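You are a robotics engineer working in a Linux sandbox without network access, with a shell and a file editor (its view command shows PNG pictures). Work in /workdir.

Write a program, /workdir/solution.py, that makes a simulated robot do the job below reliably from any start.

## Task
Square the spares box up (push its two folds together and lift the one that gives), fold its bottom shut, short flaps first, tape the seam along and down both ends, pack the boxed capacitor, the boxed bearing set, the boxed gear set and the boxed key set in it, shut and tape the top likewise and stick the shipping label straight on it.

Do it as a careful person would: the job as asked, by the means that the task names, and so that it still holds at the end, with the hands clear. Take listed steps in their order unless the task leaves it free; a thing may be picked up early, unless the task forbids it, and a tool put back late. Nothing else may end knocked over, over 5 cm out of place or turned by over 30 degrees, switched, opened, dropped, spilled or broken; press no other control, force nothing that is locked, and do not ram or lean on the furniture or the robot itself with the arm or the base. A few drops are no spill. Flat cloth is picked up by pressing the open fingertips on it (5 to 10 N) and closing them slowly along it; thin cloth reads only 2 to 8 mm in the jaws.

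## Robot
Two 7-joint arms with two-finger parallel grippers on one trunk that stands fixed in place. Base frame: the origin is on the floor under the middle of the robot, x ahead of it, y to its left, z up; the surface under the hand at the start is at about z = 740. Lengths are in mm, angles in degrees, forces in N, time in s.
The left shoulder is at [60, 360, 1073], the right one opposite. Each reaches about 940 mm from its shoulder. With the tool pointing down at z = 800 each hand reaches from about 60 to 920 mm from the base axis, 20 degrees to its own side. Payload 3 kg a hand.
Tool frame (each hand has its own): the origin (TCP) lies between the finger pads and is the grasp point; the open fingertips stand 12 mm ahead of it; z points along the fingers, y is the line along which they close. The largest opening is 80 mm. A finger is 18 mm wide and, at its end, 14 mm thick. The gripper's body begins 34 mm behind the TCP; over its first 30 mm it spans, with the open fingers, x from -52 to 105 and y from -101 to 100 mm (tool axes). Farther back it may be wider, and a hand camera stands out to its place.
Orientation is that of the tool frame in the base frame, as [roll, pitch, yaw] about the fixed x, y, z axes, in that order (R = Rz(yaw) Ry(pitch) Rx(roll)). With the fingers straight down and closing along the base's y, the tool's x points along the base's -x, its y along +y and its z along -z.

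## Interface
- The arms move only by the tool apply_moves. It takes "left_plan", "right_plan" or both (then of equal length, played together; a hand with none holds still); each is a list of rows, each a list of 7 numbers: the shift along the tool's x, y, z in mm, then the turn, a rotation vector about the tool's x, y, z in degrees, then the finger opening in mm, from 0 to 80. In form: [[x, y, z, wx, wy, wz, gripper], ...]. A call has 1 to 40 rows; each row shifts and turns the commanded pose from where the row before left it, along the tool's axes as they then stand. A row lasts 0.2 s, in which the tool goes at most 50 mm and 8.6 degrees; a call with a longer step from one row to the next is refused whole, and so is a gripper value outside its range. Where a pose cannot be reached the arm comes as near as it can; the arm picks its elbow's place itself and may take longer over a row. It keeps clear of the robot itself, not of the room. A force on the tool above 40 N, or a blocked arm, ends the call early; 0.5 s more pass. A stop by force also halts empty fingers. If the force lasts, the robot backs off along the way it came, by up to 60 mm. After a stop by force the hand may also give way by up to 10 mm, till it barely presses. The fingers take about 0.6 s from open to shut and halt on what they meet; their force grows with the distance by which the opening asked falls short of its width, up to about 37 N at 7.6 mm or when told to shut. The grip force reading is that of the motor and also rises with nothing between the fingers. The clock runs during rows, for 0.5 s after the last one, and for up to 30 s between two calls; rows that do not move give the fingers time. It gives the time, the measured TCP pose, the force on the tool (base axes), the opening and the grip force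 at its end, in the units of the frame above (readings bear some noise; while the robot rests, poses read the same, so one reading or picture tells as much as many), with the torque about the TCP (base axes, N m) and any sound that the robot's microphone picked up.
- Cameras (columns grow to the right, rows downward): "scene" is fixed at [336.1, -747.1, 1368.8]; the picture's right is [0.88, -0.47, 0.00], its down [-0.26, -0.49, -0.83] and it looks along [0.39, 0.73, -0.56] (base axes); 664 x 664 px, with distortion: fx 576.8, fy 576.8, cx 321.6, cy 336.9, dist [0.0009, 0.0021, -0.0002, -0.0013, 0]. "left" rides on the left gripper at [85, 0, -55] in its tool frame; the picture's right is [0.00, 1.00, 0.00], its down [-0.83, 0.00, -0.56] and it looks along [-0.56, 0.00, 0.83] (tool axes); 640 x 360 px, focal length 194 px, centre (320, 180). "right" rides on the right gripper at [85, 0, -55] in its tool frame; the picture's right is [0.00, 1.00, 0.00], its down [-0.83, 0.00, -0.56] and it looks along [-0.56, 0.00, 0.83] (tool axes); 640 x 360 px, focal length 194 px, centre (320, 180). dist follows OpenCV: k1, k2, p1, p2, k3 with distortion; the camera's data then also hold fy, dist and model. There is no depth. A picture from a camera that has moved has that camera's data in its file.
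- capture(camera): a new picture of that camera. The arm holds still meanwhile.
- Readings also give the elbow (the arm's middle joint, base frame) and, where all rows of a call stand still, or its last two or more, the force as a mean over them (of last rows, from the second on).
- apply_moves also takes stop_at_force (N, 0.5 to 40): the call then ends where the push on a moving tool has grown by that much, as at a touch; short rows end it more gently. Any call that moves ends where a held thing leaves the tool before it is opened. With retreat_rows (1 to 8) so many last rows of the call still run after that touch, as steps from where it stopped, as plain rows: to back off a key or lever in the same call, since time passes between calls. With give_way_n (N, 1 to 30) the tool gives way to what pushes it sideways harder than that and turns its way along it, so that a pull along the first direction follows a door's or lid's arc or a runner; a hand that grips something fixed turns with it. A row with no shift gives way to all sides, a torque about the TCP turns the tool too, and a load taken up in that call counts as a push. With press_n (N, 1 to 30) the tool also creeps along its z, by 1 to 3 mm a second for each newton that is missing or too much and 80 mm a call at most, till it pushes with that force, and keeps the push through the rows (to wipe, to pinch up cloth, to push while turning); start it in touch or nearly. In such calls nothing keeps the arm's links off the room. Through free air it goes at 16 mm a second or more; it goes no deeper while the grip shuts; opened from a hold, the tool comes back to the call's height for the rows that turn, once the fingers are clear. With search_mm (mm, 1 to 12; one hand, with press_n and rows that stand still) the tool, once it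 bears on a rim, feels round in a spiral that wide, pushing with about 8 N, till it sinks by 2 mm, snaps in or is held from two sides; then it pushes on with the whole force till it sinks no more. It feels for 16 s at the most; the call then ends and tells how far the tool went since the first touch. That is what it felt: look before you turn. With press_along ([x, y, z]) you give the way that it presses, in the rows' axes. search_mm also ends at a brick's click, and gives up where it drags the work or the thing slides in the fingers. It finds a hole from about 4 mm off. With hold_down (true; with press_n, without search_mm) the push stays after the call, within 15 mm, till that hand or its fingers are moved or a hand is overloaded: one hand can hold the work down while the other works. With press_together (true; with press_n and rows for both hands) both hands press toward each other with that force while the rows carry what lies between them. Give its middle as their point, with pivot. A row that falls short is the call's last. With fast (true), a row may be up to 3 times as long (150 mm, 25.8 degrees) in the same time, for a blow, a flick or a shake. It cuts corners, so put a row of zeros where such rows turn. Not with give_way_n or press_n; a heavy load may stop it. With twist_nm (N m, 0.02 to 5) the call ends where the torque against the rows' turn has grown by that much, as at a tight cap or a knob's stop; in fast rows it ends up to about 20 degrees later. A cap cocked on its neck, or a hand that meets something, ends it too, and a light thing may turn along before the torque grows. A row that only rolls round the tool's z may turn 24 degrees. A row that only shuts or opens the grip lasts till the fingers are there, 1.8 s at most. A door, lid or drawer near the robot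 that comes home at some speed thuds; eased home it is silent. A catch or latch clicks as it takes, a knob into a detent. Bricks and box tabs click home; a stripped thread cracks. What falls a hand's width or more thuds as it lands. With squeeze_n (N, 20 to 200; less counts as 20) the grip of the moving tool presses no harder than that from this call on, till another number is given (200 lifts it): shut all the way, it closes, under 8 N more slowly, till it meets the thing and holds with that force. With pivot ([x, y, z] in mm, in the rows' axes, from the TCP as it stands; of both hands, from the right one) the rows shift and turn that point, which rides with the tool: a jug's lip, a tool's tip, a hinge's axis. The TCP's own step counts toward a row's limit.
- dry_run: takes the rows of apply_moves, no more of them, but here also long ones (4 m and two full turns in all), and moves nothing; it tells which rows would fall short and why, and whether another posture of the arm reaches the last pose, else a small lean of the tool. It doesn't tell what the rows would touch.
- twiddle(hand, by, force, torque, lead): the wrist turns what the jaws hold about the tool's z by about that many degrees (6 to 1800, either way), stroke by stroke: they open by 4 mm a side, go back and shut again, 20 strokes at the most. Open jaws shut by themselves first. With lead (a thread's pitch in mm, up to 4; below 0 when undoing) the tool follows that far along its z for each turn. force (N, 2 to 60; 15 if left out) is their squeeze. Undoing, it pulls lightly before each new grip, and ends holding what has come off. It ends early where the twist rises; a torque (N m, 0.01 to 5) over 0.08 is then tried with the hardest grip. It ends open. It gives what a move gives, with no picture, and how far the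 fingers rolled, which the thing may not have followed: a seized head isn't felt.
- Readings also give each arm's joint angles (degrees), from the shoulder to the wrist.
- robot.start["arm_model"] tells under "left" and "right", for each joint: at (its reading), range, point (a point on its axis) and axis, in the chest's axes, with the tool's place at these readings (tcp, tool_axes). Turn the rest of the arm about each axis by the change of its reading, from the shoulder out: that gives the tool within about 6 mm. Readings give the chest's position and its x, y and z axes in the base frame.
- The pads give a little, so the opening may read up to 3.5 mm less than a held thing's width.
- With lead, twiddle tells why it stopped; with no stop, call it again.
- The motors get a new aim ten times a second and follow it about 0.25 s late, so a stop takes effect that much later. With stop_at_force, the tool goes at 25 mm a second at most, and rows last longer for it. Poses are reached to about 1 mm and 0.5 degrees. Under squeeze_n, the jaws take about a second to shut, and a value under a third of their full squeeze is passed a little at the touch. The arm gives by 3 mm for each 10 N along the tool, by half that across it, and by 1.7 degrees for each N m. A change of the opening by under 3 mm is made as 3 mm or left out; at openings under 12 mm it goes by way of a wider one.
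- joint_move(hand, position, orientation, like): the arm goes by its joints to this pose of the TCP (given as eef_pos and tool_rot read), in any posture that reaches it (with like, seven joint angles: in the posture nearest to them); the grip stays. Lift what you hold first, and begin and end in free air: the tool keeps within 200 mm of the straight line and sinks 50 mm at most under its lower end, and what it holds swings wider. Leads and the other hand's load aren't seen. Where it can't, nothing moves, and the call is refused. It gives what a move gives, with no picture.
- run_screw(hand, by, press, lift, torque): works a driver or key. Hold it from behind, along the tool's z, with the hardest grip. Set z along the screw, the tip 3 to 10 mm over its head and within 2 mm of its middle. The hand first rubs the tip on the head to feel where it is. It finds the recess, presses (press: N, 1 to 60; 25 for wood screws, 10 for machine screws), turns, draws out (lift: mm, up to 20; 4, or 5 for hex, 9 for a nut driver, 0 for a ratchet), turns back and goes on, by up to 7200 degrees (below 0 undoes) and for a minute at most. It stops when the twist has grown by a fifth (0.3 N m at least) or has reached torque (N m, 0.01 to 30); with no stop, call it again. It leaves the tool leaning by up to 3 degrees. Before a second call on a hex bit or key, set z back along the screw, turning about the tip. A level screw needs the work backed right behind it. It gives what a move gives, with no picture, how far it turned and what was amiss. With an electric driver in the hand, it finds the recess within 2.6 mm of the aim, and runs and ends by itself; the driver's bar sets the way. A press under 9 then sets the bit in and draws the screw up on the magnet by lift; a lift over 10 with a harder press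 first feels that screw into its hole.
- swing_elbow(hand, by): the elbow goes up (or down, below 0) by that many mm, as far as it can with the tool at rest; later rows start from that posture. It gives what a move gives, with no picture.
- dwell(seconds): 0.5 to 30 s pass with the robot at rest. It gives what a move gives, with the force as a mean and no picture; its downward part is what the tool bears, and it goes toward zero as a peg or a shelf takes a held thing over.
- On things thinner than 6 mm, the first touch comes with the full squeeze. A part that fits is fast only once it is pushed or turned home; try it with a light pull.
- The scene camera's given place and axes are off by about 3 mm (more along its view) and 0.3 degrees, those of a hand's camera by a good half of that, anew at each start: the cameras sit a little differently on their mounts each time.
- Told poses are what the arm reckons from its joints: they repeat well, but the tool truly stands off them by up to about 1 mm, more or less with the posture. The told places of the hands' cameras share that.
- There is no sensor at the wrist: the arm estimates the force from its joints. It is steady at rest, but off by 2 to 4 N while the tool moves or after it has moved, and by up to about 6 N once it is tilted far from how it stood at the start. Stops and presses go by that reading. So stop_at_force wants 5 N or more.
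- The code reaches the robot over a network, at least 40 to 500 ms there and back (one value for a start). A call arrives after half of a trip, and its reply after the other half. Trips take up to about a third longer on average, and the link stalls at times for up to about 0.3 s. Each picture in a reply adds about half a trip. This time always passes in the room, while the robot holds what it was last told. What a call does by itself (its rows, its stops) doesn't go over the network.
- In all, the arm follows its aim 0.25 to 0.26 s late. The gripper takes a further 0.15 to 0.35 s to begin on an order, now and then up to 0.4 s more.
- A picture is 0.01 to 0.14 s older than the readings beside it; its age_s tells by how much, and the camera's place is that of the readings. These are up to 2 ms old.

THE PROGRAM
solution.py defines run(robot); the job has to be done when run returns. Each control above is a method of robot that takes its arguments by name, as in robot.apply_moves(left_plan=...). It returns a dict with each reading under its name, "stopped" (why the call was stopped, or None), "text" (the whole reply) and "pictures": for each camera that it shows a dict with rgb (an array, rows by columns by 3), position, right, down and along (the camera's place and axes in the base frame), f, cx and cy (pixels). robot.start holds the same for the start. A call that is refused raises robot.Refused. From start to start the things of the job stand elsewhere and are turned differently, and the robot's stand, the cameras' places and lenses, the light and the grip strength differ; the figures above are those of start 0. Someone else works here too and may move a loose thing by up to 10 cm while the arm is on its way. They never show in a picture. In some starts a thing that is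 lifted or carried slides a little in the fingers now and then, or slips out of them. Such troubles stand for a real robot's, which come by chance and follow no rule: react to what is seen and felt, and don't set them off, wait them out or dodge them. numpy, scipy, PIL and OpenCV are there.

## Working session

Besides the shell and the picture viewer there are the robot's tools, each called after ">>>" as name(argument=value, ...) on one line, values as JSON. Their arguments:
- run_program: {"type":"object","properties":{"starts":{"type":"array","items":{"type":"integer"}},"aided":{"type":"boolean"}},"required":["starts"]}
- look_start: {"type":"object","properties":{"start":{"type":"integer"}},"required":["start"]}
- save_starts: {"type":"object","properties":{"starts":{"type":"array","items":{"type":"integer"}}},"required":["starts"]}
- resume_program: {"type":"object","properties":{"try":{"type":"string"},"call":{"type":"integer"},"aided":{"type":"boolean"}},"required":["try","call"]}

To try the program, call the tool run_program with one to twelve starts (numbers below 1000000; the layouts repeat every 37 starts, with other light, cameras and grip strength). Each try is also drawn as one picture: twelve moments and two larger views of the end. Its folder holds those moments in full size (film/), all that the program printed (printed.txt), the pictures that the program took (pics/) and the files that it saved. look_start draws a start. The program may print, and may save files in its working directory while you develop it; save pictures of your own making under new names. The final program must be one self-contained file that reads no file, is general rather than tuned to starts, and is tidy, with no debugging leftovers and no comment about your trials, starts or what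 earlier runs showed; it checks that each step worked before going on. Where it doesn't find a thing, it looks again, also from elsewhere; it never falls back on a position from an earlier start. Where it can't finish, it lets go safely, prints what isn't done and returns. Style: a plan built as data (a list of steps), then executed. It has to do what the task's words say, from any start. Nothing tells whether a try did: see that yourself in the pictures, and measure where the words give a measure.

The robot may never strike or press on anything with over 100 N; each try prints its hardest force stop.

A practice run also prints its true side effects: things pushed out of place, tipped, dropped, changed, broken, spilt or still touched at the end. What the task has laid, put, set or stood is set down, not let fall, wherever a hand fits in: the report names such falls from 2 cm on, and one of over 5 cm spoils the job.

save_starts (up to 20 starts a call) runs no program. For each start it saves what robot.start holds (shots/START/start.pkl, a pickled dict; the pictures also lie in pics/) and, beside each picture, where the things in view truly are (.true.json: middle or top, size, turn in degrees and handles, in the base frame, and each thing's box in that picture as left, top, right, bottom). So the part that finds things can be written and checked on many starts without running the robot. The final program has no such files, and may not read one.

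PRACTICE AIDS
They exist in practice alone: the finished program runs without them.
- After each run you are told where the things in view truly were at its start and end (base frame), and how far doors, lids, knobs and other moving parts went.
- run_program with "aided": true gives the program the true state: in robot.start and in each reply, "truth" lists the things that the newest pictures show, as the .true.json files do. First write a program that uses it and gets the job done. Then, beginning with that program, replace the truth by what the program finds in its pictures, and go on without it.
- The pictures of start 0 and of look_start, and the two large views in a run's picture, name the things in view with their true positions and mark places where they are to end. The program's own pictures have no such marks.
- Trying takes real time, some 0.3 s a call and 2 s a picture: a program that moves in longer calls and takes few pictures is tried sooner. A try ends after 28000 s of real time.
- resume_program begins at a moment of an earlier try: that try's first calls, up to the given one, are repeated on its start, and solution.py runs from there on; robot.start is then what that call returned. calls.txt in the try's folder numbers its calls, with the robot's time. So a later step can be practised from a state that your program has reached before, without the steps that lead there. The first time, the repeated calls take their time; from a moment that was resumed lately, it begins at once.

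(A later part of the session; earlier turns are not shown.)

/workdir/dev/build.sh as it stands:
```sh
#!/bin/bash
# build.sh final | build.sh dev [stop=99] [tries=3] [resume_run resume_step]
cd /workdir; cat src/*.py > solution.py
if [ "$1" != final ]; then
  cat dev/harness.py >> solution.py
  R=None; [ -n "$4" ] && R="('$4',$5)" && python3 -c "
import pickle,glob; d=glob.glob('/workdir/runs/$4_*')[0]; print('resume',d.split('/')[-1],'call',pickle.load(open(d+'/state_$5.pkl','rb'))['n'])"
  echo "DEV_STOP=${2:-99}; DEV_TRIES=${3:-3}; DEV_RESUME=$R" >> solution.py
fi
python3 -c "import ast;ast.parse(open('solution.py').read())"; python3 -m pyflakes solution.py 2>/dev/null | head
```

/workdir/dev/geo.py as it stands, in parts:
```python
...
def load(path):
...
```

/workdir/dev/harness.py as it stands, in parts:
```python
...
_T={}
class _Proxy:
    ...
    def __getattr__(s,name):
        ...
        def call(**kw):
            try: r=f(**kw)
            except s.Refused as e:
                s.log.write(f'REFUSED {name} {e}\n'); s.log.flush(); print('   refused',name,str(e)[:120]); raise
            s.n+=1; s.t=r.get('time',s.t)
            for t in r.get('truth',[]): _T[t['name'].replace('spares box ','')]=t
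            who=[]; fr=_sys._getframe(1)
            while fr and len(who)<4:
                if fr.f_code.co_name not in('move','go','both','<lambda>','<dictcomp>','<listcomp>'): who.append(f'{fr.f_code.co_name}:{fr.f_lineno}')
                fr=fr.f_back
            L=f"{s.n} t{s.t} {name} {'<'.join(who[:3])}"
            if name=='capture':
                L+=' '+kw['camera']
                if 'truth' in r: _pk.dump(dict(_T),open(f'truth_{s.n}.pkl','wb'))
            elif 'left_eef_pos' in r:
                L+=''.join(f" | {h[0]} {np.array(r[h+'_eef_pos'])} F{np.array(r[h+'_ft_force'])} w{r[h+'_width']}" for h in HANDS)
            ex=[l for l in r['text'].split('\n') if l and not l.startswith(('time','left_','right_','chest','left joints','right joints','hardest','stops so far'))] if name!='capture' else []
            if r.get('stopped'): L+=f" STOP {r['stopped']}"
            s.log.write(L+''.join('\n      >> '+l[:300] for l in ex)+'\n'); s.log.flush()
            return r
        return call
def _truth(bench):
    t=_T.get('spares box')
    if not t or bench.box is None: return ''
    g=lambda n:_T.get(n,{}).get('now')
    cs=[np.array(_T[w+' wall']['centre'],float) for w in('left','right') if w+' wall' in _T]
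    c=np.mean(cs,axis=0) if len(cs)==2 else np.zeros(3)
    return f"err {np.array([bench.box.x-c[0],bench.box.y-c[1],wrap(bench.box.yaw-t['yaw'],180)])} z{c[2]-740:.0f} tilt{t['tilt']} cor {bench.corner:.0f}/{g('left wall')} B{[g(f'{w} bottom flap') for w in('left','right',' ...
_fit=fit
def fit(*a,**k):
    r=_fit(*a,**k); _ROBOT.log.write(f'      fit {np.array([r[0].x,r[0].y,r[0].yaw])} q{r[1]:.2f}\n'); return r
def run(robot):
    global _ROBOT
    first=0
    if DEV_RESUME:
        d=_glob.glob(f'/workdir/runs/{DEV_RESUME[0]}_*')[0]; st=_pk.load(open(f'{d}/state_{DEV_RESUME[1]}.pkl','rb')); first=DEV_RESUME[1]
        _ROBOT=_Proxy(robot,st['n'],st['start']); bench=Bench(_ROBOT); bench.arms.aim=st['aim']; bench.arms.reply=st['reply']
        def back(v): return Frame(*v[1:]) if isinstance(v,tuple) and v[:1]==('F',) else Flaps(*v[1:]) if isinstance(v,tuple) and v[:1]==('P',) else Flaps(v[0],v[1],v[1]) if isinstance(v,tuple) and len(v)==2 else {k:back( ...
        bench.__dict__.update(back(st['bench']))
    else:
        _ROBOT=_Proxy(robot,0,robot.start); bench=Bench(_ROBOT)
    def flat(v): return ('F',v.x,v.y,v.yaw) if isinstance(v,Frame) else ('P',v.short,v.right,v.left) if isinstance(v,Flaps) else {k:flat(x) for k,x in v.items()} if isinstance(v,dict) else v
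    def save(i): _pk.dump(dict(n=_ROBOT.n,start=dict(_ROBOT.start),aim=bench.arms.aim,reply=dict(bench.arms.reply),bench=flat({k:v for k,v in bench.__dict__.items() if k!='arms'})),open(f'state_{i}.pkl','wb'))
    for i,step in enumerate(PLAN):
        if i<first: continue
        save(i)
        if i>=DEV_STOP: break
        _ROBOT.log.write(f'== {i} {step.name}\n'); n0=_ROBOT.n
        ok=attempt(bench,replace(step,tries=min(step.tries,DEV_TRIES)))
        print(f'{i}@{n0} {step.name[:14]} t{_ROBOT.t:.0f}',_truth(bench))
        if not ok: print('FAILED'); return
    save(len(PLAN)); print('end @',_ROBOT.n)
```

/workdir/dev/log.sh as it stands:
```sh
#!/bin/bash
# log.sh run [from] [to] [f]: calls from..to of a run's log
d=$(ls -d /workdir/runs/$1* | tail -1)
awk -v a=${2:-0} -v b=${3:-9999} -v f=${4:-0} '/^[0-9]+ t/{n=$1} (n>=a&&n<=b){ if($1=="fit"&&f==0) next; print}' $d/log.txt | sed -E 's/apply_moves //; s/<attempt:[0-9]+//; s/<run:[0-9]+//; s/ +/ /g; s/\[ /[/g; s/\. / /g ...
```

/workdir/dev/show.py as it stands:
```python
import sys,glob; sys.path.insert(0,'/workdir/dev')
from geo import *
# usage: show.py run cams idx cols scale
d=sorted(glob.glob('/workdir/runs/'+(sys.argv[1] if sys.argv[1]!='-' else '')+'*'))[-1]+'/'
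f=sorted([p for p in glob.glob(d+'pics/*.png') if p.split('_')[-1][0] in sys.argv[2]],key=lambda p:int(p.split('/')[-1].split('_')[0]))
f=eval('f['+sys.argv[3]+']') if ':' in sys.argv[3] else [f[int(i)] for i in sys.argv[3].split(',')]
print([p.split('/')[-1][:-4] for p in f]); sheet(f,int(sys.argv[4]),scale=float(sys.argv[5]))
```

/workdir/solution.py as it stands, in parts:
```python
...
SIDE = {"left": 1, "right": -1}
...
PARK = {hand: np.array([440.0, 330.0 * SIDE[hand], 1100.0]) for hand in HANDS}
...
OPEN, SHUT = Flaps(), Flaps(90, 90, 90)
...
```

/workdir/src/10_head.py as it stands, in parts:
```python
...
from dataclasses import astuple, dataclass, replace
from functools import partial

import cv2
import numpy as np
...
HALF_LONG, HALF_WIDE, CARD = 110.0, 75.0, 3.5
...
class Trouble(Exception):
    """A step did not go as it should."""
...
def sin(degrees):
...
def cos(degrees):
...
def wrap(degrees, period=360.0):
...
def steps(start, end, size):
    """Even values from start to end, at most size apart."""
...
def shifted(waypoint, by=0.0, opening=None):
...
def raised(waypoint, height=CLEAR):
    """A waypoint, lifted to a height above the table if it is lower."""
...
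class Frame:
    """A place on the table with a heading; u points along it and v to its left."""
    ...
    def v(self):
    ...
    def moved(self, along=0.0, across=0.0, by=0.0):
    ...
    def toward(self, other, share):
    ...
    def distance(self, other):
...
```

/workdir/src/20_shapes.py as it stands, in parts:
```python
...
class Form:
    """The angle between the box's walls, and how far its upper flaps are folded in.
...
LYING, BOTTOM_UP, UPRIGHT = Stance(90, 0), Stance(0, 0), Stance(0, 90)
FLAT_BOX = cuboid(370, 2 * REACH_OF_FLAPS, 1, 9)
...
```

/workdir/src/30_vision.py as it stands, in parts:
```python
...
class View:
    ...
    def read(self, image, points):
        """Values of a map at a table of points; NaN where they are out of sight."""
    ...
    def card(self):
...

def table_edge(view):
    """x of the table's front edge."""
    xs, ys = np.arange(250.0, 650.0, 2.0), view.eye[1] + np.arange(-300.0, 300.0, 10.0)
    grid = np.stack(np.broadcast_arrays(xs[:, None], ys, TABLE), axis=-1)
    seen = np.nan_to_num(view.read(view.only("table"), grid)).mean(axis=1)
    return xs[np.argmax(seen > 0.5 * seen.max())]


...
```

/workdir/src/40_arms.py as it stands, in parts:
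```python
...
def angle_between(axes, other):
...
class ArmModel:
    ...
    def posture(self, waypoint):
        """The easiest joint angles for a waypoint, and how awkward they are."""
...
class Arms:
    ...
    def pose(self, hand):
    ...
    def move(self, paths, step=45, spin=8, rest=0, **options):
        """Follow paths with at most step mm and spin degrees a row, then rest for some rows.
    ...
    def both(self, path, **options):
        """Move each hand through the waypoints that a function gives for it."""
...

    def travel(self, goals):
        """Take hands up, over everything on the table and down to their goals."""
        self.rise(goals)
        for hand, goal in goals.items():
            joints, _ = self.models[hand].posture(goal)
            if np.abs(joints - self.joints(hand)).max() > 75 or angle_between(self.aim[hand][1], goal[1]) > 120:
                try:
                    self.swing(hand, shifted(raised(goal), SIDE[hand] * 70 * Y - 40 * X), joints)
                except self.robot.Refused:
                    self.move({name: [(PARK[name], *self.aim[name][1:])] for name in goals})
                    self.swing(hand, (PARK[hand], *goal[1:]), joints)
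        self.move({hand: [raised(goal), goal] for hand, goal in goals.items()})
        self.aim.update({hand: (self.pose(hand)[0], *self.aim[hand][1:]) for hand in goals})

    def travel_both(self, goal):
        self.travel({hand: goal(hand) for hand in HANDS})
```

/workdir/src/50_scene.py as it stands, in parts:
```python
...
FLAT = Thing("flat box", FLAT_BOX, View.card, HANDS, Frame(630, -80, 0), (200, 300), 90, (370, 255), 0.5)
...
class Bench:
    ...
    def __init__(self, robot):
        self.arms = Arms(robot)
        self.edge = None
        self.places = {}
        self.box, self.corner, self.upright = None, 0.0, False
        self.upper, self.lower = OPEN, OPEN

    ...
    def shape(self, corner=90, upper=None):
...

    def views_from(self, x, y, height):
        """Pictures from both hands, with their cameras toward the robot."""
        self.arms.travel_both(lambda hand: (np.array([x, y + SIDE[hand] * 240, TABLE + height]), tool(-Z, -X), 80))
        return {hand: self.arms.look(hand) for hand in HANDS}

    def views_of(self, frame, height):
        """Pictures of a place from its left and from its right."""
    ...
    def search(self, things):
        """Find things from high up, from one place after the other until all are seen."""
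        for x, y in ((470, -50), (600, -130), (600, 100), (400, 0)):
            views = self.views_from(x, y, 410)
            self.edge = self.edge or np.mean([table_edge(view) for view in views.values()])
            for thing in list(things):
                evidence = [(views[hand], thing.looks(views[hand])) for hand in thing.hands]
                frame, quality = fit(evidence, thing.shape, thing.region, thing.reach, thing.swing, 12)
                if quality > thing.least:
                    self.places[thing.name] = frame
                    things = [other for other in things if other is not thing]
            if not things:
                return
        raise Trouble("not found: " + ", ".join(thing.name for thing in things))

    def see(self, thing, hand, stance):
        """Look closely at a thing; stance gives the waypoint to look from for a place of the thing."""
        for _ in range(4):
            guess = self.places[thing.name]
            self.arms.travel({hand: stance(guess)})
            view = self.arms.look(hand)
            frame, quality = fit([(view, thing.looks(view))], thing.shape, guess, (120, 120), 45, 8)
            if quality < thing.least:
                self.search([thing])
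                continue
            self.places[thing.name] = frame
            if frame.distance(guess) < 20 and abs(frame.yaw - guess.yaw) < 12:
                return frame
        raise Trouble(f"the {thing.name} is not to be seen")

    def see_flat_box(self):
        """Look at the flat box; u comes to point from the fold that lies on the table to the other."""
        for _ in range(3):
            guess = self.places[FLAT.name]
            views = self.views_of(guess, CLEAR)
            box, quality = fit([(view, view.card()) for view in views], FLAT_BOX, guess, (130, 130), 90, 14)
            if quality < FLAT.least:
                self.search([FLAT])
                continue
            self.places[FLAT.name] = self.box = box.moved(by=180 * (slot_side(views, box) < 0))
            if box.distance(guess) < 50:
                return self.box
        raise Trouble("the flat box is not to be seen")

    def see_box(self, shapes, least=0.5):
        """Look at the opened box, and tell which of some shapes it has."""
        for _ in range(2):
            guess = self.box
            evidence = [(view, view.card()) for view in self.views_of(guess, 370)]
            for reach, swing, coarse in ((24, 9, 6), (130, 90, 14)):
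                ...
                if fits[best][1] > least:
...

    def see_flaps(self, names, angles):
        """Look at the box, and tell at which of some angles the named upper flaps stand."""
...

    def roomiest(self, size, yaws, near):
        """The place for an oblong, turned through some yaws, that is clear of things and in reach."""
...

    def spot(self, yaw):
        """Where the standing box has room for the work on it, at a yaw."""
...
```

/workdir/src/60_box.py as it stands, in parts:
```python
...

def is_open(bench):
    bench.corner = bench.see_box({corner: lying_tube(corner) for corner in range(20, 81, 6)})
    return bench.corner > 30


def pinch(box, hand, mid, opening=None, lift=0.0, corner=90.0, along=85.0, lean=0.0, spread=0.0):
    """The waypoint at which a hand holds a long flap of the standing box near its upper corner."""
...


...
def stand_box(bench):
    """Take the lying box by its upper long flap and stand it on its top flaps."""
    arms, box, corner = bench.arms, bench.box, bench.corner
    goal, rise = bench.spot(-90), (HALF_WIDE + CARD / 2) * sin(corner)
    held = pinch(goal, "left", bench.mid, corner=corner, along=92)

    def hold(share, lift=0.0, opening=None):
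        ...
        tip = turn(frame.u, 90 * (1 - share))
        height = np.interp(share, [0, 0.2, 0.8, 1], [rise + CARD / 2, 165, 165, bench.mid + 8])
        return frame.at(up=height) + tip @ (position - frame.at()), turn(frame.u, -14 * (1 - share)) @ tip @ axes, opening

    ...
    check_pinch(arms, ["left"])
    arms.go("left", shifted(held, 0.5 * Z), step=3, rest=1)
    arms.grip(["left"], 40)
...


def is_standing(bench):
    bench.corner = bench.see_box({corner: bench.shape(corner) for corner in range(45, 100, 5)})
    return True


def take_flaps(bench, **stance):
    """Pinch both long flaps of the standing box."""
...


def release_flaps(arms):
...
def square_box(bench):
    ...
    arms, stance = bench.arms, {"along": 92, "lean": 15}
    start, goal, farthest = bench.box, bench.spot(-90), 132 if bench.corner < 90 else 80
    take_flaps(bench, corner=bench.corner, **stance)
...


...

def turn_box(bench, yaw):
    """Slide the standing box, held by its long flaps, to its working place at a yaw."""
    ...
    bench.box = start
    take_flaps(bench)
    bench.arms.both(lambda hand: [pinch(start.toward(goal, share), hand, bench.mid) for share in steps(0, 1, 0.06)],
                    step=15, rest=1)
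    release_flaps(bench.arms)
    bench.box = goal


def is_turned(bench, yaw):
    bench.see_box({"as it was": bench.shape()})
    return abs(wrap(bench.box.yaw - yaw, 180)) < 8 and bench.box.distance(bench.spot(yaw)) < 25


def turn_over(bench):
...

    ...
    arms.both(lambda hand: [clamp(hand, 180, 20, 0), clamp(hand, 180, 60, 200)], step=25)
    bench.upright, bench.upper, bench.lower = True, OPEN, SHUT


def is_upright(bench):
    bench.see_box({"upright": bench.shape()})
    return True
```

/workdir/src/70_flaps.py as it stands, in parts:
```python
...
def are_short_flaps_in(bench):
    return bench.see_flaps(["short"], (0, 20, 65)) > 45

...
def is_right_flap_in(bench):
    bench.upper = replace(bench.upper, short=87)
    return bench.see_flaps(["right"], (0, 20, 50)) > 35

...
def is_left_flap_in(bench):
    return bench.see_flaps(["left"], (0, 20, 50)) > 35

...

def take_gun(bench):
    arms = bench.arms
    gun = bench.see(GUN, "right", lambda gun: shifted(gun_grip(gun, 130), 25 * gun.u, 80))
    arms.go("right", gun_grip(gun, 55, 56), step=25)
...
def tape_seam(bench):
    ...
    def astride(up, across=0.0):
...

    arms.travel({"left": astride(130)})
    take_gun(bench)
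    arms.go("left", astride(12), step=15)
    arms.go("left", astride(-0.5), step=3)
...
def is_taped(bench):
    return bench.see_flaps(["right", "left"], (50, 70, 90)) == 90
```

```bash
cd /workdir && cat > dev/ed.py <<'EOF'
def sub(p,a,b,n=None):
    p='/workdir/src/'+p; s=open(p).read(); assert a in s,(p,a); open(p,'w').write(s.replace(a,b))
def cut(p,a,b,new):
    p='/workdir/src/'+p; s=open(p).read(); i=s.index(a); j=s.index(b,i) if b else len(s); open(p,'w').write(s[:i]+new+s[j:])
EOF
PYTHONPATH=dev python3 - <<'EOF'
from ed import *
cut('50_scene.py','        self.box, self.corner','    def views_from','''        self.box, self.stance, self.form = None, LYING, Form(0)

    @property
    def mid(self):
        return self.stance.mid(self.form)

''')
cut('50_scene.py','    def see_box(','    def roomiest','''    def see_box(self, **angles):
        """Look at the opened box. The keywords give the angles to try for what has changed in its form."""
        forms = [replace(self.form, **dict(zip(angles, values))) for values in product(*angles.values())]
        for _ in range(3):
            guess = self.box
            evidence = [(view, view.card()) for view in self.views_of(guess, 370)]
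            for reach, swing, coarse in ((24, 9, 6), (130, 90, 14)):
                box, form, quality = max((match(evidence, self.stance, form, guess, reach, swing, coarse) for form in forms),
                                         key=lambda found: found[2])
                if quality > 0.55:
                    break
            else:
                break
            self.box, self.form = box, form
            if box.distance(guess) < 50:
                return form
        raise Trouble("the box is not where, or not as, it should be")

''')
sub('30_vision.py','''def table_edge(''','''def match(evidence, stance, form, guess, reach, swing, coarse):
    """Place, form and quality of the opened box, starting from a guess of both."""
    frame, _ = fit(evidence, stance.shape(form), guess, (reach, reach), swing, coarse)
    frame, angles, quality = refine(evidence, lambda *angles: stance.shape(Form(*angles)), frame, astuple(form))
    return frame, Form(*angles), quality


def table_edge(''')
sub('10_head.py','from functools import partial\n','from functools import partial\nfrom itertools import product\n')
sub('50_scene.py','''            self.places[thing.name] = frame
            if frame.distance''','''            self.places[thing.name] = frame = refine(evidence, lambda: thing.shape, frame, spacing=5)[0]
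            if frame.distance''')
sub('50_scene.py','''            frame, quality = fit([(view, thing.looks(view))], thing.shape, guess, (120, 120), 45, 8)
''','''            evidence = [(view, thing.looks(view))]
            frame, quality = fit(evidence, thing.shape, guess, (120, 120), 45, 8)
''')
sub('50_scene.py','''            box, quality = fit([(view, view.card()) for view in views], FLAT_BOX, guess, (130, 130), 90, 14)
''','''            evidence = [(view, view.card()) for view in views]
            box, quality = fit(evidence, FLAT_BOX, guess, (130, 130), 90, 14)
''')
sub('50_scene.py','''            self.places[FLAT.name] = self.box''','''            box = refine(evidence, lambda: FLAT_BOX, box)[0]
            self.places[FLAT.name] = self.box''')
cut('60_box.py','def is_open','def pinch(','''def is_open(bench):
    bench.stance, bench.form = LYING, Form()
    return bench.see_box(corner=(30, 55)).corner > 30


''')
sub('60_box.py','''    arms, box, corner = bench.arms, bench.box, bench.corner
    goal, rise = bench.spot(-90), (HALF_WIDE + CARD / 2) * sin(corner)
    held = pinch(goal, "left", bench.mid, corner=corner, along=92)
''','''    arms, box, corner = bench.arms, bench.box, bench.form.corner
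    goal, lying, standing = bench.spot(-90), LYING.mid(bench.form), BOTTOM_UP.mid(bench.form)
''')
sub('60_box.py','[rise + CARD / 2, 165, 165, bench.mid + 8]','[lying, 165, 165, standing + 8]')
sub('60_box.py','shifted(held, 0.5 * Z)','shifted(hold(1), -8 * Z)')
cut('60_box.py','def is_standing','def take_flaps','''def is_standing(bench):
    bench.stance, bench.form = BOTTOM_UP, Form()
    return bench.see_box(corner=(55, 75)).corner > 40


''')
cut('60_box.py','    start, goal, farthest','def turn_box','''    start, goal, corner = bench.box, bench.spot(-90), bench.form.corner
    farthest = 132 if corner < 90 else 75

    def hold(box, corner, hand):
        return pinch(box, hand, bench.mid, corner=corner, **stance)

    take_flaps(bench, corner=corner, **stance)
    arms.both(lambda hand: [hold(start.toward(goal, share), corner + (farthest - corner) * share, hand)
                            for share in steps(0, 1, 0.08)], step=10, rest=10)
    arms.both(lambda hand: [hold(goal, angle, hand) for angle in steps(farthest, 90, 6)], step=10, rest=2)
    release_flaps(arms)
    bench.box = goal


def is_square(bench):
    return abs(bench.see_box(corner=(70, 90)).corner - 90) < 3


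''')
sub('60_box.py','''    take_flaps(bench)
    bench.arms.both(lambda hand: [pinch(start.toward(goal, share), hand, bench.mid) for share in steps(0, 1, 0.06)],
                    step=15, rest=1)
''','''    take_flaps(bench, corner=bench.form.corner)
    bench.arms.both(lambda hand: [pinch(start.toward(goal, share), hand, bench.mid) for share in steps(0, 1, 0.06)],
                    step=15, rest=1)
''')
sub('60_box.py','''bench.see_box({"as it was": bench.shape()})''','bench.see_box()')
sub('60_box.py','''    bench.upright, bench.upper, bench.lower = True, OPEN, SHUT
''','')
sub('60_box.py','''    bench.see_box({"upright": bench.shape()})
''','''    bench.stance, bench.form = UPRIGHT, Form()
    bench.see_box()
''')
sub('70_flaps.py','bench.see_flaps(["short"], (0, 20, 65)) > 45','bench.see_box(short=(0, 65)).short > 22')
sub('70_flaps.py','''    bench.upper = replace(bench.upper, short=87)
    return bench.see_flaps(["right"], (0, 20, 50)) > 35''','''    return bench.see_box(short=(85,), right=(5, 45)).right > 30''')
sub('70_flaps.py','bench.see_flaps(["left"], (0, 20, 50)) > 35','bench.see_box(short=(85,), right=(50,), left=(5, 50)).left > 30')
sub('70_flaps.py','''    return bench.see_flaps(["right", "left"], (50, 70, 90)) == 90
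''','''    form = bench.see_box(short=(90,), right=(55, 90), left=(55, 90))
    return min(form.right, form.left) > 75
''')
p='/workdir/dev/harness.py'; s=open(p).read()
i=s.index('        def back(v)'); j=s.index('        bench.__dict__')
s=s[:i]+"        def back(v): return globals()[v[0]](*v[1:]) if isinstance(v,tuple) and v[:1] in(('Frame',),('Form',),('Stance',)) else Frame(*v[1:]) if isinstance(v,tuple) and v[:1]==('F',) else {k:back(x) for k,x in v.items()} if isinstance(v,dict) else v\n"+s[j:]
s=s.replace("        bench.__dict__.update(back(st['bench']))","        bench.__dict__.update(back(st['bench']))\n        if 'form' not in st['bench']: bench.stance,bench.form=BOTTOM_UP,Form(90,65)")
i=s.index('    def flat(v)'); j=s.index('    def save(')
s=s[:i]+"    def flat(v): return (type(v).__name__,*astuple(v)) if isinstance(v,(Frame,Form,Stance)) else {k:flat(x) for k,x in v.items()} if isinstance(v,dict) else v\n"+s[j:]
i=s.index('def _truth'); j=s.index('def run(')
s=s[:i]+'''def _truth(bench):
    t=_T.get('spares box')
    if not t or bench.box is None: return ''
    g=lambda n:round(_T.get(n,{}).get('now',-99)); a=t['yaw']; cor=_T.get('left wall',{}).get('now',90)
    c=Frame(*t['centre'][:2],a); s=-1 if bench.stance==UPRIGHT else 1
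    c=c.moved(76.75*cos(cor),0 if bench.stance==LYING else s*76.75*sin(cor)); e='top' if bench.stance==UPRIGHT else 'bottom'
    return f"e{np.array([bench.box.x-c.x,bench.box.y-c.y,wrap(bench.box.yaw-a,180)])} {np.round(astuple(bench.form)).astype(int)}/{cor} {[g(f'{w} {e} flap') for w in('left','right','front','back')]}".replace('  ',' ').replace(', ',' ')
_fit,_refine=fit,refine
def fit(*a,**k):
    r=_fit(*a,**k); _ROBOT.log.write(f'      fit {np.array(astuple(r[0]))} q{r[1]:.2f}\\n'); return r
def refine(*a,**k):
    r=_refine(*a,**k); _ROBOT.log.write(f'      fit refined {np.array(astuple(r[0]))} {r[1]} q{r[2]:.2f}\\n'); return r
'''+s[j:]
s=s.replace("            for t in r.get('truth',[]): _T[","            if name=='capture' and s.t!=getattr(s,'__dict__').get('tt'): _T.clear(); s.tt=s.t\n            for t in r.get('truth',[]): _T[")
open(p,'w').write(s)
EOF
dev/build.sh dev 99 1 044 6
```

```text
resume 044_start8 call 84
```

>>> resume_program(try="044_start8", call=84, aided=true)

```text
start 8: the program ran to its end; ended at 271 s after 28 calls; force stops 0; side effects: none; picture: runs/046_start8/film.png
truly, at the start (base frame, mm): spares box middle [531.0, 21.0, 742.0], turned 9.0 degrees; boxed capacitor middle [698.0, 417.0, 767.0], turned -157.0 degrees; spares box inside top [538.0, -24.0, 818.0], turned 9.0 degrees; boxed bearing set middle [604.0, 377.0, 766.0], turned -152.0 degrees; boxed gear set middle [742.0, 321.0, 769.0], turned -162.0 degrees; boxed key set middle [652.0, 273.0, 765.0], turned -145.0 degrees; shipping label middle [790.0, -232.0, 815.0], turned -105.0 degrees; spares box front bottom flap middle [545.0, -67.0, 742.0], turned to 0.0 degrees (shut 90.0, open 0.0); spares box left bottom flap middle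 [509.0, -69.0, 748.0], turned to 0.0 degrees (shut 90.0, open 0.0); spares box back bottom flap middle [693.0, -45.0, 751.0], turned to 0.0 degrees (shut 90.0, open 0.0); spares box right bottom flap middle [727.0, -36.0, 744.0], turned to -0.0 degrees (shut 90.0, open 0.0); spares box left wall middle [497.0, 15.0, 748.0], turned to 2.0 degrees (shut 90.0, open 0.0); label feeder middle [815.0, -239.0, 777.0], turned -105.0 degrees; spares box back wall middle [680.0, 43.0, 751.0], turned to 178.0 degrees (shut 90.0, open 0.0); picking board middle [677.0, 346.0, 746.0], turned -154.0 degrees; spares box left top flap middle [484.0, 99.0, 748.0], turned to 0.0 degrees (shut 90.0, open 0.0)
truly, at the end (base frame, mm): spares box middle [549.0, -99.0, 866.0], turned -1.0 degrees; boxed capacitor middle [698.0, 417.0, 767.0], turned -157.0 degrees; boxed bearing set middle [604.0, 377.0, 766.0], turned -152.0 degrees; boxed gear set middle [742.0, 321.0, 769.0], turned -162.0 degrees; boxed key set middle [652.0, 273.0, 765.0], turned -145.0 degrees; shipping label middle [790.0, -232.0, 815.0], turned -105.0 degrees; spares box front bottom flap middle [550.0, -69.0, 940.0], turned to 52.7 degrees (shut 90.0, open 0.0); spares box back bottom flap middle [556.0, 27.0, 943.0], turned to 47.0 degrees (shut 90.0, open 0.0); spares box left bottom flap middle [479.0, -22.0, 914.0], turned to 88.4 degrees (shut 90.0, open 0.0); spares box right bottom flap middle [626.0, -22.0, 914.0], turned to 88.2 degrees (shut 90.0, open 0.0); spares box back wall middle [556.0, 55.0, 866.0], turned to 91.8 degrees (shut 90.0, open 0.0); spares box left wall middle [441.0, -20.0, 866.0], turned to 88.2 degrees (shut 90.0, open 0.0); spares box front top flap middle [549.0, -98.0,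 778.0], turned to 1.3 degrees (shut 90.0, open 0.0); spares box back top flap middle [556.0, 54.0, 778.0], turned to 0.7 degrees (shut 90.0, open 0.0); spares box left top flap middle [441.0, -20.0, 782.0], turned to 0.3 degrees (shut 90.0, open 0.0); spares box right top flap middle [664.0, -24.0, 782.0], turned to -0.0 degrees (shut 90.0, open 0.0)
truly, parts that move: spares box front bottom flap turns from 90 (shut) to 0 (open) degrees: 0 at the start, -0.5 to 90.3 on the way, 52.7 at the end; spares box left bottom flap turns from 90 (shut) to 0 (open) degrees: 0 at the start, 0 to 112.9 on the way, 88.4 at the end; spares box back bottom flap turns from 90 (shut) to 0 (open) degrees: 0 at the start, -0.4 to 88 on the way, 47 at the end; spares box right bottom flap turns from 90 (shut) to 0 (open) degrees: -0 at the start, -0 to 112.2 on the way, 88.2 at the end; spares box left wall turns from 90 (shut) to 0 (open) degrees: 2 at the start, 2 to 88.3 on the way, 88.2 at the end; spares box back wall turns from 90 (shut) to 0 (open) degrees: 178 at the start, 91.7 to 178 on the way, 91.8 at the end; spares box left top flap turns from 90 (shut) to 0 (open) degrees: 0 at the start, 0 to 0.3 on the way, 0.3 at the end; spares box front top flap turns from 90 (shut) to 0 (open) degrees: 0 at the start, 0 to 6.4 on the way, 1.3 at the end
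6@84 fold the first t231 e[-1.4 1.8 -0.8] [89 85 44 2]/88.3 [88 85 44 1]
7@95 fold the secon t255 e[-1.2 2.7 -0.7] [89 82 50 48]/88.2 [88 88 53 47]
tape the bottom: the left hand stopped (out of reach)
8@105 tape the botto t270 e[-1.3 1.  0.4] [89 90 54 46]/88.2 [88 88 53 47]
FAILED
```

```bash
cd /workdir && dev/log.sh 046 95 112 0
```

```text
95 t230.8 capture look:517<views_of:649<see_box:703 right
== 7 fold the second long bottom flap
96 t235.1 travel:598<fold_left_flap:1000 | l [555.3 141.8 1053.2] F[-1.4 -0.1 0.7] w50.0 | r [549.8 -52.9 1038.5] F[0.8 0.3 -0.9] w50.0
97 t236.8 fold_left_flap:1001 | l [555.9 108.6 983.4] F[-1.2 -0.8 1.5] w50.0 | r [550.2 -52.3 974.4] F[0.7 0.4 -1.1] w50.0
98 t238.7 fold_left_flap:1002 | l [555.8 108.6 983.6] F[-1.2 -0.8 1.5] w50.0 | r [550.2 -51.8 942.9] F[0.2 1.2 3.6] w50.3
99 t241.1 fold_left_flap:1003 | l [555.6 108.6 983.7] F[-1.2 -0.8 1.5] w50.0 | r [550 -51 931.1] F[-0.9 -0.3 8.9] w50.0
100 t249.4 fold_left_flap:1004 | l [552.9 21.8 934.5] F[0.1 -0.1 7.7] w50.0 | r [550 -51.1 931.1] F[-0.9 0.7 9.6] w50.0
101 t251.8 fold_left_flap:1005 | l [555.1 102.9 1053.1] F[-0.7 -1.1 -0.7] w50.0 | r [547.8 -118.1 1059 ] F[0.3 1.2 -1.4] w50.0
102 t252.9 rise:575<travel:589<travel_both:602 | l [554.8 102.7 1059.8] F[-1.1 0.3 -3.2] w50.0 | r [547.9 -117.7 1060.2] F[1 0.3 -2.2] w50.0
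103 t255.4 travel:598<travel_both:602<views_of:647 | l [527 113 1109.6] F[-1.9 0 -0.8] w79.9 | r [526.1 -137.5 1110.5] F[-0.1 -0.3 -1.9] w79.9
104 t255.4 capture look:517<views_of:649<see_box:703 left
105 t255.4 capture look:517<views_of:649<see_box:703 right
== 8 tape the bottom
106 t260.7 joint_move swing:579<travel:594<tape_seam:1056 | l [449.7 52.2 1060.4] F[-3.4 -0.9 -0.8] w79.9 | r [526.2 -137.6 1110.4] F[0.4 0 -1.4] w79.9
107 t262.5 travel:598<tape_seam:1056 | l [486.3 -12.8 1060.5] F[-1.8 1 -2.3] w59.9 | r [526.5 -137.8 1110.2] F[1.5 0.4 -1 ] w79.9
 >> left hand out of reach, approached as far as the arm can: row 2 (row 2: the arm would meet the other arm; short by 6.0 mm and 0.0 degrees)
108 t264.4 grip:570<let_go:1120 | l [486.1 -12.4 1060.6] F[-1.5 1 -2.2] w59.9 | r [526.4 -137.8 1110.2] F[1.5 0.5 -1 ] w59.9
109 t268.2 joint_move swing:579<travel:594<travel_both:602 | l [486.7 175.7 1109.9] F[-1.6 -1 -1.8] w59.9 | r [526.2 -137.5 1110.3] F[0.6 0.1 -1.5] w59.9
110 t269.9 travel:598<travel_both:602<views_of:647 | l [526.3 105.2 1110.3] F[-1.9 2.1 -2 ] w79.9 | r [526.9 -145 1109.6] F[-0.3 0.6 -1.8] w79.9
111 t269.9 capture look:517<views_of:649<see_box:703 left
112 t269.9 capture look:517<views_of:649<see_box:703 right
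```

```bash
cd /workdir && PYTHONPATH=dev python3 - <<'EOF'
from ed import *
cut('40_arms.py','    def travel(self','    def travel_both','''    def travel(self, goals):
        """Take hands up, over everything on the table and down to their goals."""
        for hand, goal in goals.items():
            joints, _ = self.models[hand].posture(goal)
            if np.abs(joints - self.joints(hand)).max() > 110 or angle_between(self.aim[hand][1], goal[1]) > 120:
                self.rise(goals)
                try:
                    self.swing(hand, shifted(raised(goal), SIDE[hand] * 70 * Y - 40 * X), joints)
                except self.robot.Refused:
                    self.move({name: [(PARK[name], *self.aim[name][1:])] for name in goals})
                    self.swing(hand, (PARK[hand], *goal[1:]), joints)
        self.move({hand: [raised(self.aim[hand]), raised(goal), goal] for hand, goal in goals.items()})
        self.aim.update({hand: (self.pose(hand)[0], *self.aim[hand][1:]) for hand in goals})

''')
sub('70_flaps.py','''    arms.travel({"left": astride(130)})
    take_gun(bench)
''','''    take_gun(bench)
    arms.travel({"left": astride(110)})
''')
EOF
dev/build.sh dev 99 1 046 8
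```

```text
resume 046_start8 call 105
```

>>> resume_program(try="046_start8", call=105, aided=true)

```text
start 8: the program ran to its end; ended at 343 s after 27 calls; force stops 0; side effects: none; picture: runs/047_start8/film.png
truly, at the start (base frame, mm): spares box middle [531.0, 21.0, 742.0], turned 9.0 degrees; boxed capacitor middle [698.0, 417.0, 767.0], turned -157.0 degrees; spares box inside top [538.0, -24.0, 818.0], turned 9.0 degrees; boxed bearing set middle [604.0, 377.0, 766.0], turned -152.0 degrees; boxed gear set middle [742.0, 321.0, 769.0], turned -162.0 degrees; boxed key set middle [652.0, 273.0, 765.0], turned -145.0 degrees; shipping label middle [790.0, -232.0, 815.0], turned -105.0 degrees; spares box front bottom flap middle [545.0, -67.0, 742.0], turned to 0.0 degrees (shut 90.0, open 0.0); spares box left bottom flap middle [509.0, -69.0, 748.0], turned to 0.0 degrees (shut 90.0, open 0.0); spares box back bottom flap middle [693.0, -45.0, 751.0], turned to 0.0 degrees (shut 90.0, open 0.0); spares box right bottom flap middle [727.0, -36.0, 744.0], turned to -0.0 degrees (shut 90.0, open 0.0); spares box left wall middle [497.0, 15.0, 748.0], turned to 2.0 degrees (shut 90.0, open 0.0); label feeder middle [815.0, -239.0, 777.0], turned -105.0 degrees; spares box back wall middle [680.0, 43.0, 751.0], turned to 178.0 degrees (shut 90.0, open 0.0); picking board middle [677.0, 346.0, 746.0], turned -154.0 degrees; spares box left top flap middle [484.0, 99.0, 748.0], turned to 0.0 degrees (shut 90.0, open 0.0)
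truly, at the end (base frame, mm): spares box middle [514.0, 98.0, 866.0], turned -48.0 degrees; spares box inside top [571.0, 149.0, 911.0], turned -48.0 degrees; shipping label middle [790.0, -232.0, 815.0], turned -105.0 degrees; spares box front bottom flap middle [536.0, 118.0, 941.0], turned to 52.0 degrees (shut 90.0, open 0.0); spares box back bottom flap middle [606.0, 180.0, 941.0], turned to 52.0 degrees (shut 90.0, open 0.0); spares box right bottom flap middle [621.0, 94.0, 915.0], turned to 87.1 degrees (shut 90.0, open 0.0); spares box left bottom flap middle [522.0, 204.0, 915.0], turned to 87.1 degrees (shut 90.0, open 0.0); spares box right wall middle [646.0, 66.0, 866.0], turned to 89.9 degrees (shut 90.0, open 0.0); spares box left wall middle [496.0, 232.0, 866.0], turned to 89.9 degrees (shut 90.0, open 0.0); spares box back wall middle [628.0, 201.0, 866.0], turned to 90.1 degrees (shut 90.0, open 0.0); spares box front top flap middle [515.0, 98.0, 778.0], turned to 1.7 degrees (shut 90.0, open 0.0); red tape gun middle [503.0, -103.0, 767.0], turned -101.0 degrees; spares box right top flap middle [646.0, 66.0, 782.0], turned to -0.0 degrees (shut 90.0, open 0.0); spares box left top flap middle [496.0, 232.0, 782.0], turned to 0.3 degrees (shut 90.0, open 0.0)
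truly, parts that move: spares box front bottom flap turns from 90 (shut) to 0 (open) degrees: 0 at the start, -0.5 to 90.3 on the way, 52 at the end; spares box left bottom flap turns from 90 (shut) to 0 (open) degrees: 0 at the start, 0 to 112.9 on the way, 87.1 at the end; spares box back bottom flap turns from 90 (shut) to 0 (open) degrees: 0 at the start, -0.4 to 90.3 on the way, 52 at the end; spares box right bottom flap turns from 90 (shut) to 0 (open) degrees: -0 at the start, -0 to 112.2 on the way, 87.1 at the end; spares box left wall turns from 90 (shut) to 0 (open) degrees: 2 at the start, 2 to 91 on the way, 89.9 at the end; spares box back wall turns from 90 (shut) to 0 (open) degrees: 178 at the start, 89 to 178 on the way, 90.1 at the end; spares box left top flap turns from 90 (shut) to 0 (open) degrees: 0 at the start, 0 to 0.3 on the way, 0.3 at the end; spares box front top flap turns from 90 (shut) to 0 (open) degrees: 0 at the start, 0 to 6.4 on the way, 1.7 at the end
tape the bottom: the tape was not cut
tape the bottom: the box is not where, or not as, it should be
8@105 tape the botto t341 e[ -19.6 -168.9  46.3] [89 82 50 48]/89.9 [87 87 52 52]
FAILED
```

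```bash
cd /workdir && dev/log.sh 047 105 132 1 | cut -c1-150
```

```text
106 t261.2 travel:598<see:670<take_gun:1022 | l [526.8 113.2 1109.8] F[-2.6 -0.6 -1.8] w79.9 | r [602.9 -478.4 897.9] F[0.5 0.3 -1.1] w79.9
107 t261.2 capture look:517<see:671<take_gun:1022 right
 fit [612.9 -460.4 -10.3] q0.78
 fit refined [610.7 -461.2 -11.2] [] q0.69
108 t263.8 take_gun:1023<tape_seam:1056 | l [527 113.1 1109.7] F[-1.9 1.3 -1.6] w79.9 | r [571.8 -471.5 823 ] F[0.4 0.1 -2.1] w55.9
109 t267.1 take_gun:1024<tape_seam:1056 | l [527 113.1 1109.7] F[-1.9 1.3 -1.5] w79.9 | r [571.9 -471.5 767.8] F[0 0.6 -1.4] w55.9
110 t269.2 grip:570<take_gun:1026<tape_seam:1056 | l [527.1 113 1109.7] F[-1.9 1.3 -1.6] w79.9 | r [571.8 -471.6 767.8] F[0.2 0 -1.3] w21.8
111 t272.1 take_gun:1029<tape_seam:1056 | l [527.3 112.9 1109.6] F[-0.9 0.7 -1.4] w79.9 | r [571.5 -471.8 917.6] F[0.8 -0.2 -6 ] w21.8
112 t275.6 joint_move swing:579<travel:594<tape_seam:1057 | l [449.1 51.8 1060.1] F[-1.4 0.2 -0.4] w79.9 | r [571.8 -471.2 917.7] F[0.8 0.4 -6.4] w21.
113 t277.3 travel:598<tape_seam:1057 | l [489.7 -18.1 1040.3] F[-0.7 0.5 -1.7] w59.9 | r [571.4 -472.2 917.7] F[0.6 0.5 -6.7] w21.8
114 t279.7 tape_seam:1058 | l [489.2 -19.1 945.8] F[-3.6 -1 8.1] w59.6 | r [571.3 -471.7 917.7] F[0 0.1 -6.8] w21.8
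115 t281.7 tape_seam:1059 | l [489.4 -19 934 ] F[-0.8 -0.2 11.9] w58.5 | r [571.3 -471.7 917.7] F[0.1 0.1 -6.8] w21.8
116 t290.0 tape_seam:1061 | l [489.6 -18.9 933.5] F[-0.8 -0.2 11.3] w58.8 | r [745.4 -25.9 1059.4] F[2.9 -5 -5.8] w21.8
117 t294.1 tape_seam:1062 | l [489.4 -18.8 933.4] F[-1.2 0.1 10.8] w58.8 | r [720.5 -25.9 1041.1] F[7.6 -3.9 -5 ] w22.2
118 t302.0 tape_seam:1063 | l [488.8 -18.4 932.6] F[-1.2 0.3 9.1] w59.2 | r [662.6 -24.7 1108.1] F[10.8 -3.8 3.1] w27.8
119 t307.3 tape_seam:1065 | l [572.8 43.9 945.1] F[-4.1 6.4 5.1] w69.9 | r [661.9 -24.9 1105 ] F[7.8 -5.7 -1.8] w25.5
120 t309.5 tape_seam:1066 | l [573 43.4 933.7] F[-4.5 2.1 9.8] w69.6 | r [661.9 -24.5 1104.9] F[7.4 -4.7 -2.6] w25.5
 >> heard: rip
121 t317.5 tape_seam:1067 | l [573 43.5 933.6] F[-5.1 1.3 8.6] w69.6 | r [336 -13.4 1072.2] F[4.8 -3.9 -1.3] w22.9
 >> heard: snap
122 t324.6 tape_seam:1068 | l [573.1 43.8 933.6] F[-4.6 1.9 8.5] w69.6 | r [314.8 -12.8 1008.9] F[1.8 -4 6 ] w31.4
123 t326.5 tape_seam:1071 | l [573.4 44 933.6] F[-4.5 2.3 8.4] w69.6 | r [330.1 -13.3 1020.6] F[1.1 -4.3 5.6] w32.6
124 t328.2 tape_seam:1071 | l [573.4 44 933.6] F[-4.3 2.3 8.4] w69.6 | r [340.6 -13.9 1027.3] F[-0.4 -3.7 5.8] w33.7
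125 t329.9 tape_seam:1071 | l [573.4 44.1 933.6] F[-4.1 2.2 8.2] w69.6 | r [352.4 -13.7 1033.3] F[-0.6 -4.7 7.9] w34.8
126 t331.7 tape_seam:1071 | l [573.4 44.1 933.6] F[-4 2.2 8.3] w69.6 | r [364.4 -14.4 1039.2] F[0.6 -3.4 9.5] w35.5
127 t333.6 grip:570<let_go:1120 | l [573.6 43.7 933.7] F[-4.6 1.8 9.4] w61.0 | r [364.3 -14.5 1035 ] F[3.5 -4 -2.7] w59.9
128 t335.2 rise:575<let_go:1121 | l [573.2 43.5 1060.3] F[-4.3 -1 -2.7] w59.6 | r [364.8 -14.5 1059.4] F[4 -3.9 -2.3] w59.6
 >> heard: rip, thud
129 t339.1 joint_move swing:579<travel:594<travel_both:602 | l [572.9 42.9 1060 ] F[-3.6 -0.1 -0.4] w59.6 | r [486.4 -215.1 1110 ] F[0.5 0.5 -2.2] w59
130 t341.4 travel:598<travel_both:602<views_of:647 | l [525.5 105.4 1110.1] F[-1.9 0.1 1 ] w79.5 | r [526.5 -144.5 1110.1] F[-0.1 -0.6 -2.8] w79.5
131 t341.4 capture look:517<views_of:649<see_box:703 left
132 t341.4 capture look:517<views_of:649<see_box:703 right
 fit [575.5 17.8 -1.1] q0.07
 fit refined [567.5 72 34.8] [62 124 136.1 1004.1] q0.26
 fit [536.5 -46.7 -0.5] q0.05
 fit refined [544.6 -36.7 51.3] [45.6 135.1 -326 38.2] q0.27
 fit [574 14.8 -2.4] q0.06
 fit refined [572.8 57.3 28 ] [50 109.8 -176.4 -340.1] q0.25
 fit [572.5 14.8 -1.7] q0.07
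 fit refined [566.9 53.5 30.8] [48.4 70.7 192.9 1929.5] q0.22
 fit [549.8 113.3 -6.1] q0.13
 fit refined [549.6 109.9 -7.8] [89.3 132.7 91.3 41.9] q0.18
 fit [563.8 108.1 36 ] q0.20
 fit refined [577 110.3 39 ] [75.9 -631.7 59.1 100.5] q0.35
 fit [565.5 111.6 35.3] q0.18
 fit refined [577.5 110.7 39.5] [76.4 166.9 81.4 41.3] q0.36
 fit [565.5 108.1 36.7] q0.20
 fit refined [578 112.8 39.3] [76.7 6.5 574.5 97.5] q0.35
```

View /workdir/runs/047_start8/film.png

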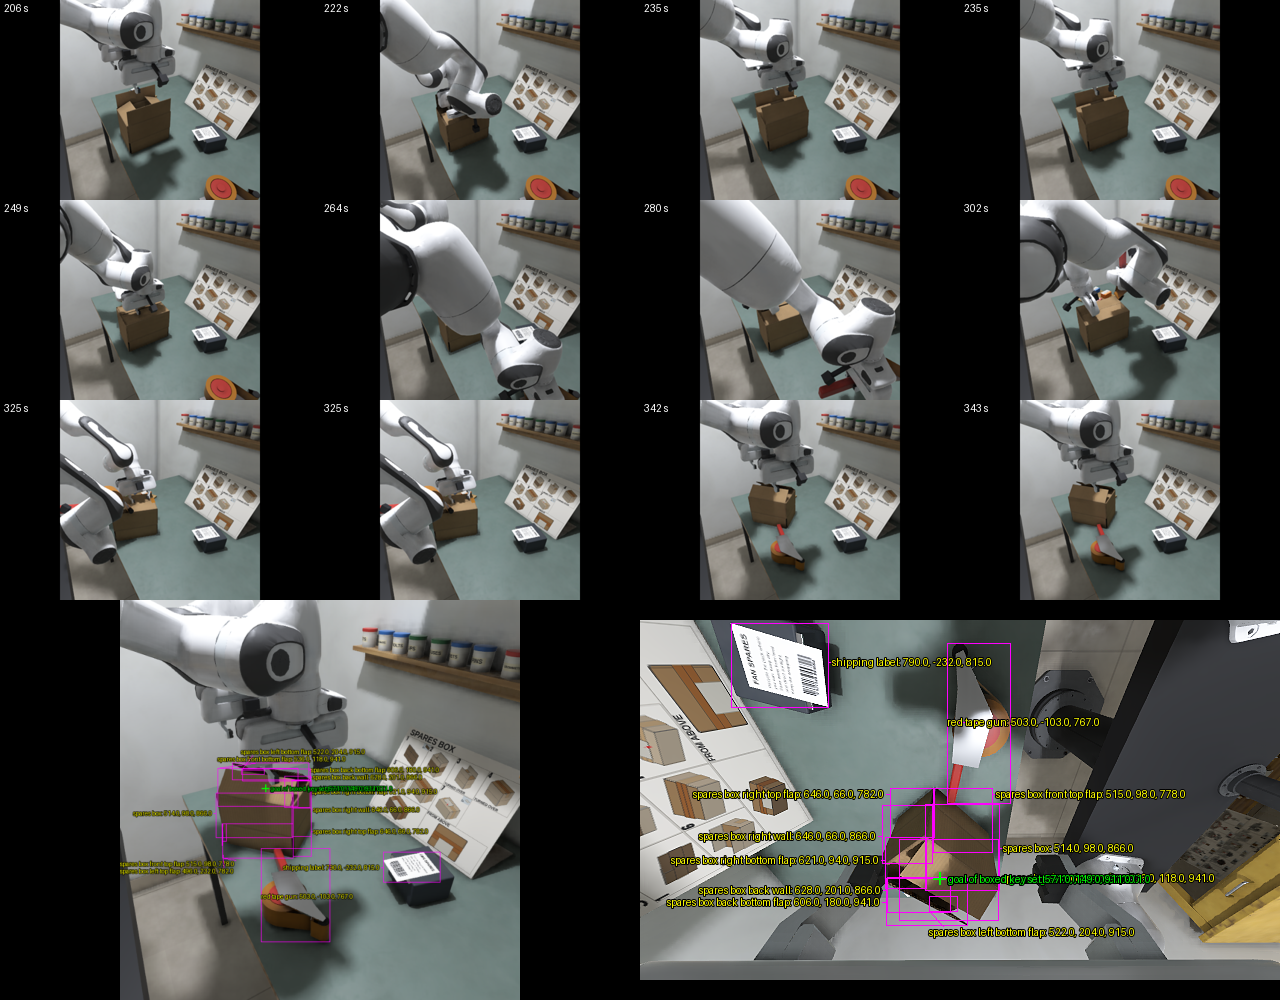

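```bash
cd /workdir && cut -c1-170 runs/029_start4/printed.txt; cut -c1-170 runs/031_start4/printed.txt; python3 - <<'EOF'
import pickle
T=pickle.load(open('/workdir/runs/047_start8/truth_107.pkl','rb')); print(T['red tape gun'])
EOF
python3 dev/show.py 047 r 1 1 1.5
```

```text
0 [138.4  -6.3  -3.9] F [-3.   1.  -7.5] [-0.9  0.  14.3] w 22.0 [545.0, -125.0, 866.0] 90 []
128 [127.4  -2.3   0.1] F [-3.9  3.7 -6.2] [-1.   0.  14.4] w 22.0 [545.0, -125.0, 866.0] 90 []
125 [125.4  -2.3  -0.2] F [-2.7  3.5 -6.9] [-1.  -0.1 14.4] w 22.0 [545.0, -125.0, 866.0] 90 []
122 [125.5  -2.3  -0.7] F [ 0.1  1.9 -5.7] [-1.1  0.1 14.4] w 22.0 [545.0, -125.0, 866.0] 90 []
119 [124.3  -3.1  -0.6] F [ 3.2  1.7 -6.4] [-1.2  0.2 14.5] w 22.0 [545.0, -125.0, 866.0] 90 []
  >> heard: rip
15 [123.7  -2.8  14.2] F [ 2.2  2.3 -7.2] [-1.4  0.  14.5] w 22.0 [545.0, -125.0, 866.0] 90 []
  >> heard: rip
30 [123.7  -3.1  29.3] F [ 0.2  1.4 -7.3] [-1.2  0.  14.4] w 22.0 [545.0, -125.0, 866.0] 90 []
  >> heard: rip
50 [123.4  -3.6  48.9] F [-0.5  2.5 -5.9] [-1.2  0.2 14.4] w 22.0 [545.0, -125.0, 866.0] 90 []
  >> heard: rip
edge [115.2  -2.6  63.4] F [-0.3  1.5 -5.3] [-1.  -0.2 14.4] w 22.0 [545.0, -125.0, 866.0] 90 []
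  >> heard: rip
90 [88.6 -1.7 67. ] F [-2.4  3.2  3.9] [-0.7 -0.5 14. ] w 22.0 [545.0, -125.0, 866.0] 90 []
  >> heard: rip
60 [58.6 -1.  66.9] F [-2.4  1.6  0.4] [-0.5 -0.3 14.1] w 22.0 [545.0, -125.0, 866.0] 90 []
side [58.1 -1.4 67. ] F [-3.1  3.   2.6] [-5.5  0.7 25.2] w 22.0 [545.0, -126.0, 866.0] 90 [90.3, 90.3] []
  >> heard: rip
run [-96.    2.   64.4] F [-2.7  1.5  2.2] [-4.2  0.1 25. ] w 22.0 [545.0, -125.0, 866.0] 90 [90.3, 90.3] []
edge [-127.4    2.9   35.4] F [-4.6  2.1 -5.1] [-4.3 -0.1 25.6] w 22.0 [545.0, -125.0, 866.0] 90 [90.3, 90.3] []
  >> heard: rip
in [-124.3    3.6   31.8] F [-8.6  2.5 -5.4] [-3.7 -0.2 25.2] w 22.0 [545.0, -125.0, 866.0] 90 [90.3, 90.3] []
  >> heard: rip
down [-123.4    3.3   12.4] F [-7.1  2.2 -6.2] [-3.7 -0.1 25.2] w 22.4 [545.0, -125.0, 866.0] 90 [90.3, 90.3] []
down [-123.3    3.7   -8.5] F [-5.6  1.8 -5.9] [-3.7 -0.2 25.3] w 22.4 [545.0, -125.0, 866.0] 90 [90.3, 90.3] []
  >> heard: snap
50 [-124.4    3.4   -6.8] F [-12.4   1.4  -2. ] [-2.4 -0.5 24.6] w 22.4 [545.0, -125.0, 866.0] 90 [90.3, 90.3] []
55 [-126.7    4.5   -5.2] F [-17.6   1.8   2.2] [ 0.5  0.  24. ] w 22.8 [547.0, -124.0, 866.0] 90 [90.3, 90.3] []
60 [-129.     5.9   -3.5] F [-18.1   2.3   5.8] [ 0.9 -0.3 23.6] w 23.1 [547.0, -124.0, 866.0] 90 [90.3, 90.3] []
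65 [-130.4    6.2   -2.2] F [-16.2   2.6   9.1] [ 1.3 -0.8 23.4] w 24.1 [547.0, -125.0, 866.0] 90 [90.3, 90.3] []
70 [-132.     6.6   -0.1] F [-17.5   3.1  15.8] [ 1.7 -0.9 23.4] w 24.5 [547.0, -125.0, 866.0] 90 [90.3, 90.3] []
80 [-132.7    8.1    5.7] F [-16.3   1.9  30.4] [ 2.1 -0.3 23.2] w 25.9 [547.0, -124.0, 866.0] 90 [90.3, 90.3] []
away [-167.9    4.2   -6.3] F [-2.2  2.1 -6.9] [-0.2 -0.5 24.6] w 22.0 [547.0, -125.0, 866.0] 90 [90.3, 90.3] []
away [-188.5    4.6   23.6] F [-2.8  0.7 -5.9] [-0.1 -0.4 24.7] w 22.0 [547.0, -125.0, 866.0] 90 [90.3, 90.3] []
{'name': 'red tape gun', 'centre': [615.0, -463.0, 769.0], 'size': [307.0, 125.0, 58.0], 'yaw': -11.0, 'tilt': 0, 'foot_top_z': [740.0, 798.0], 'handles': [[520.0, -462.0, 769.0]]}
['140_right']
```

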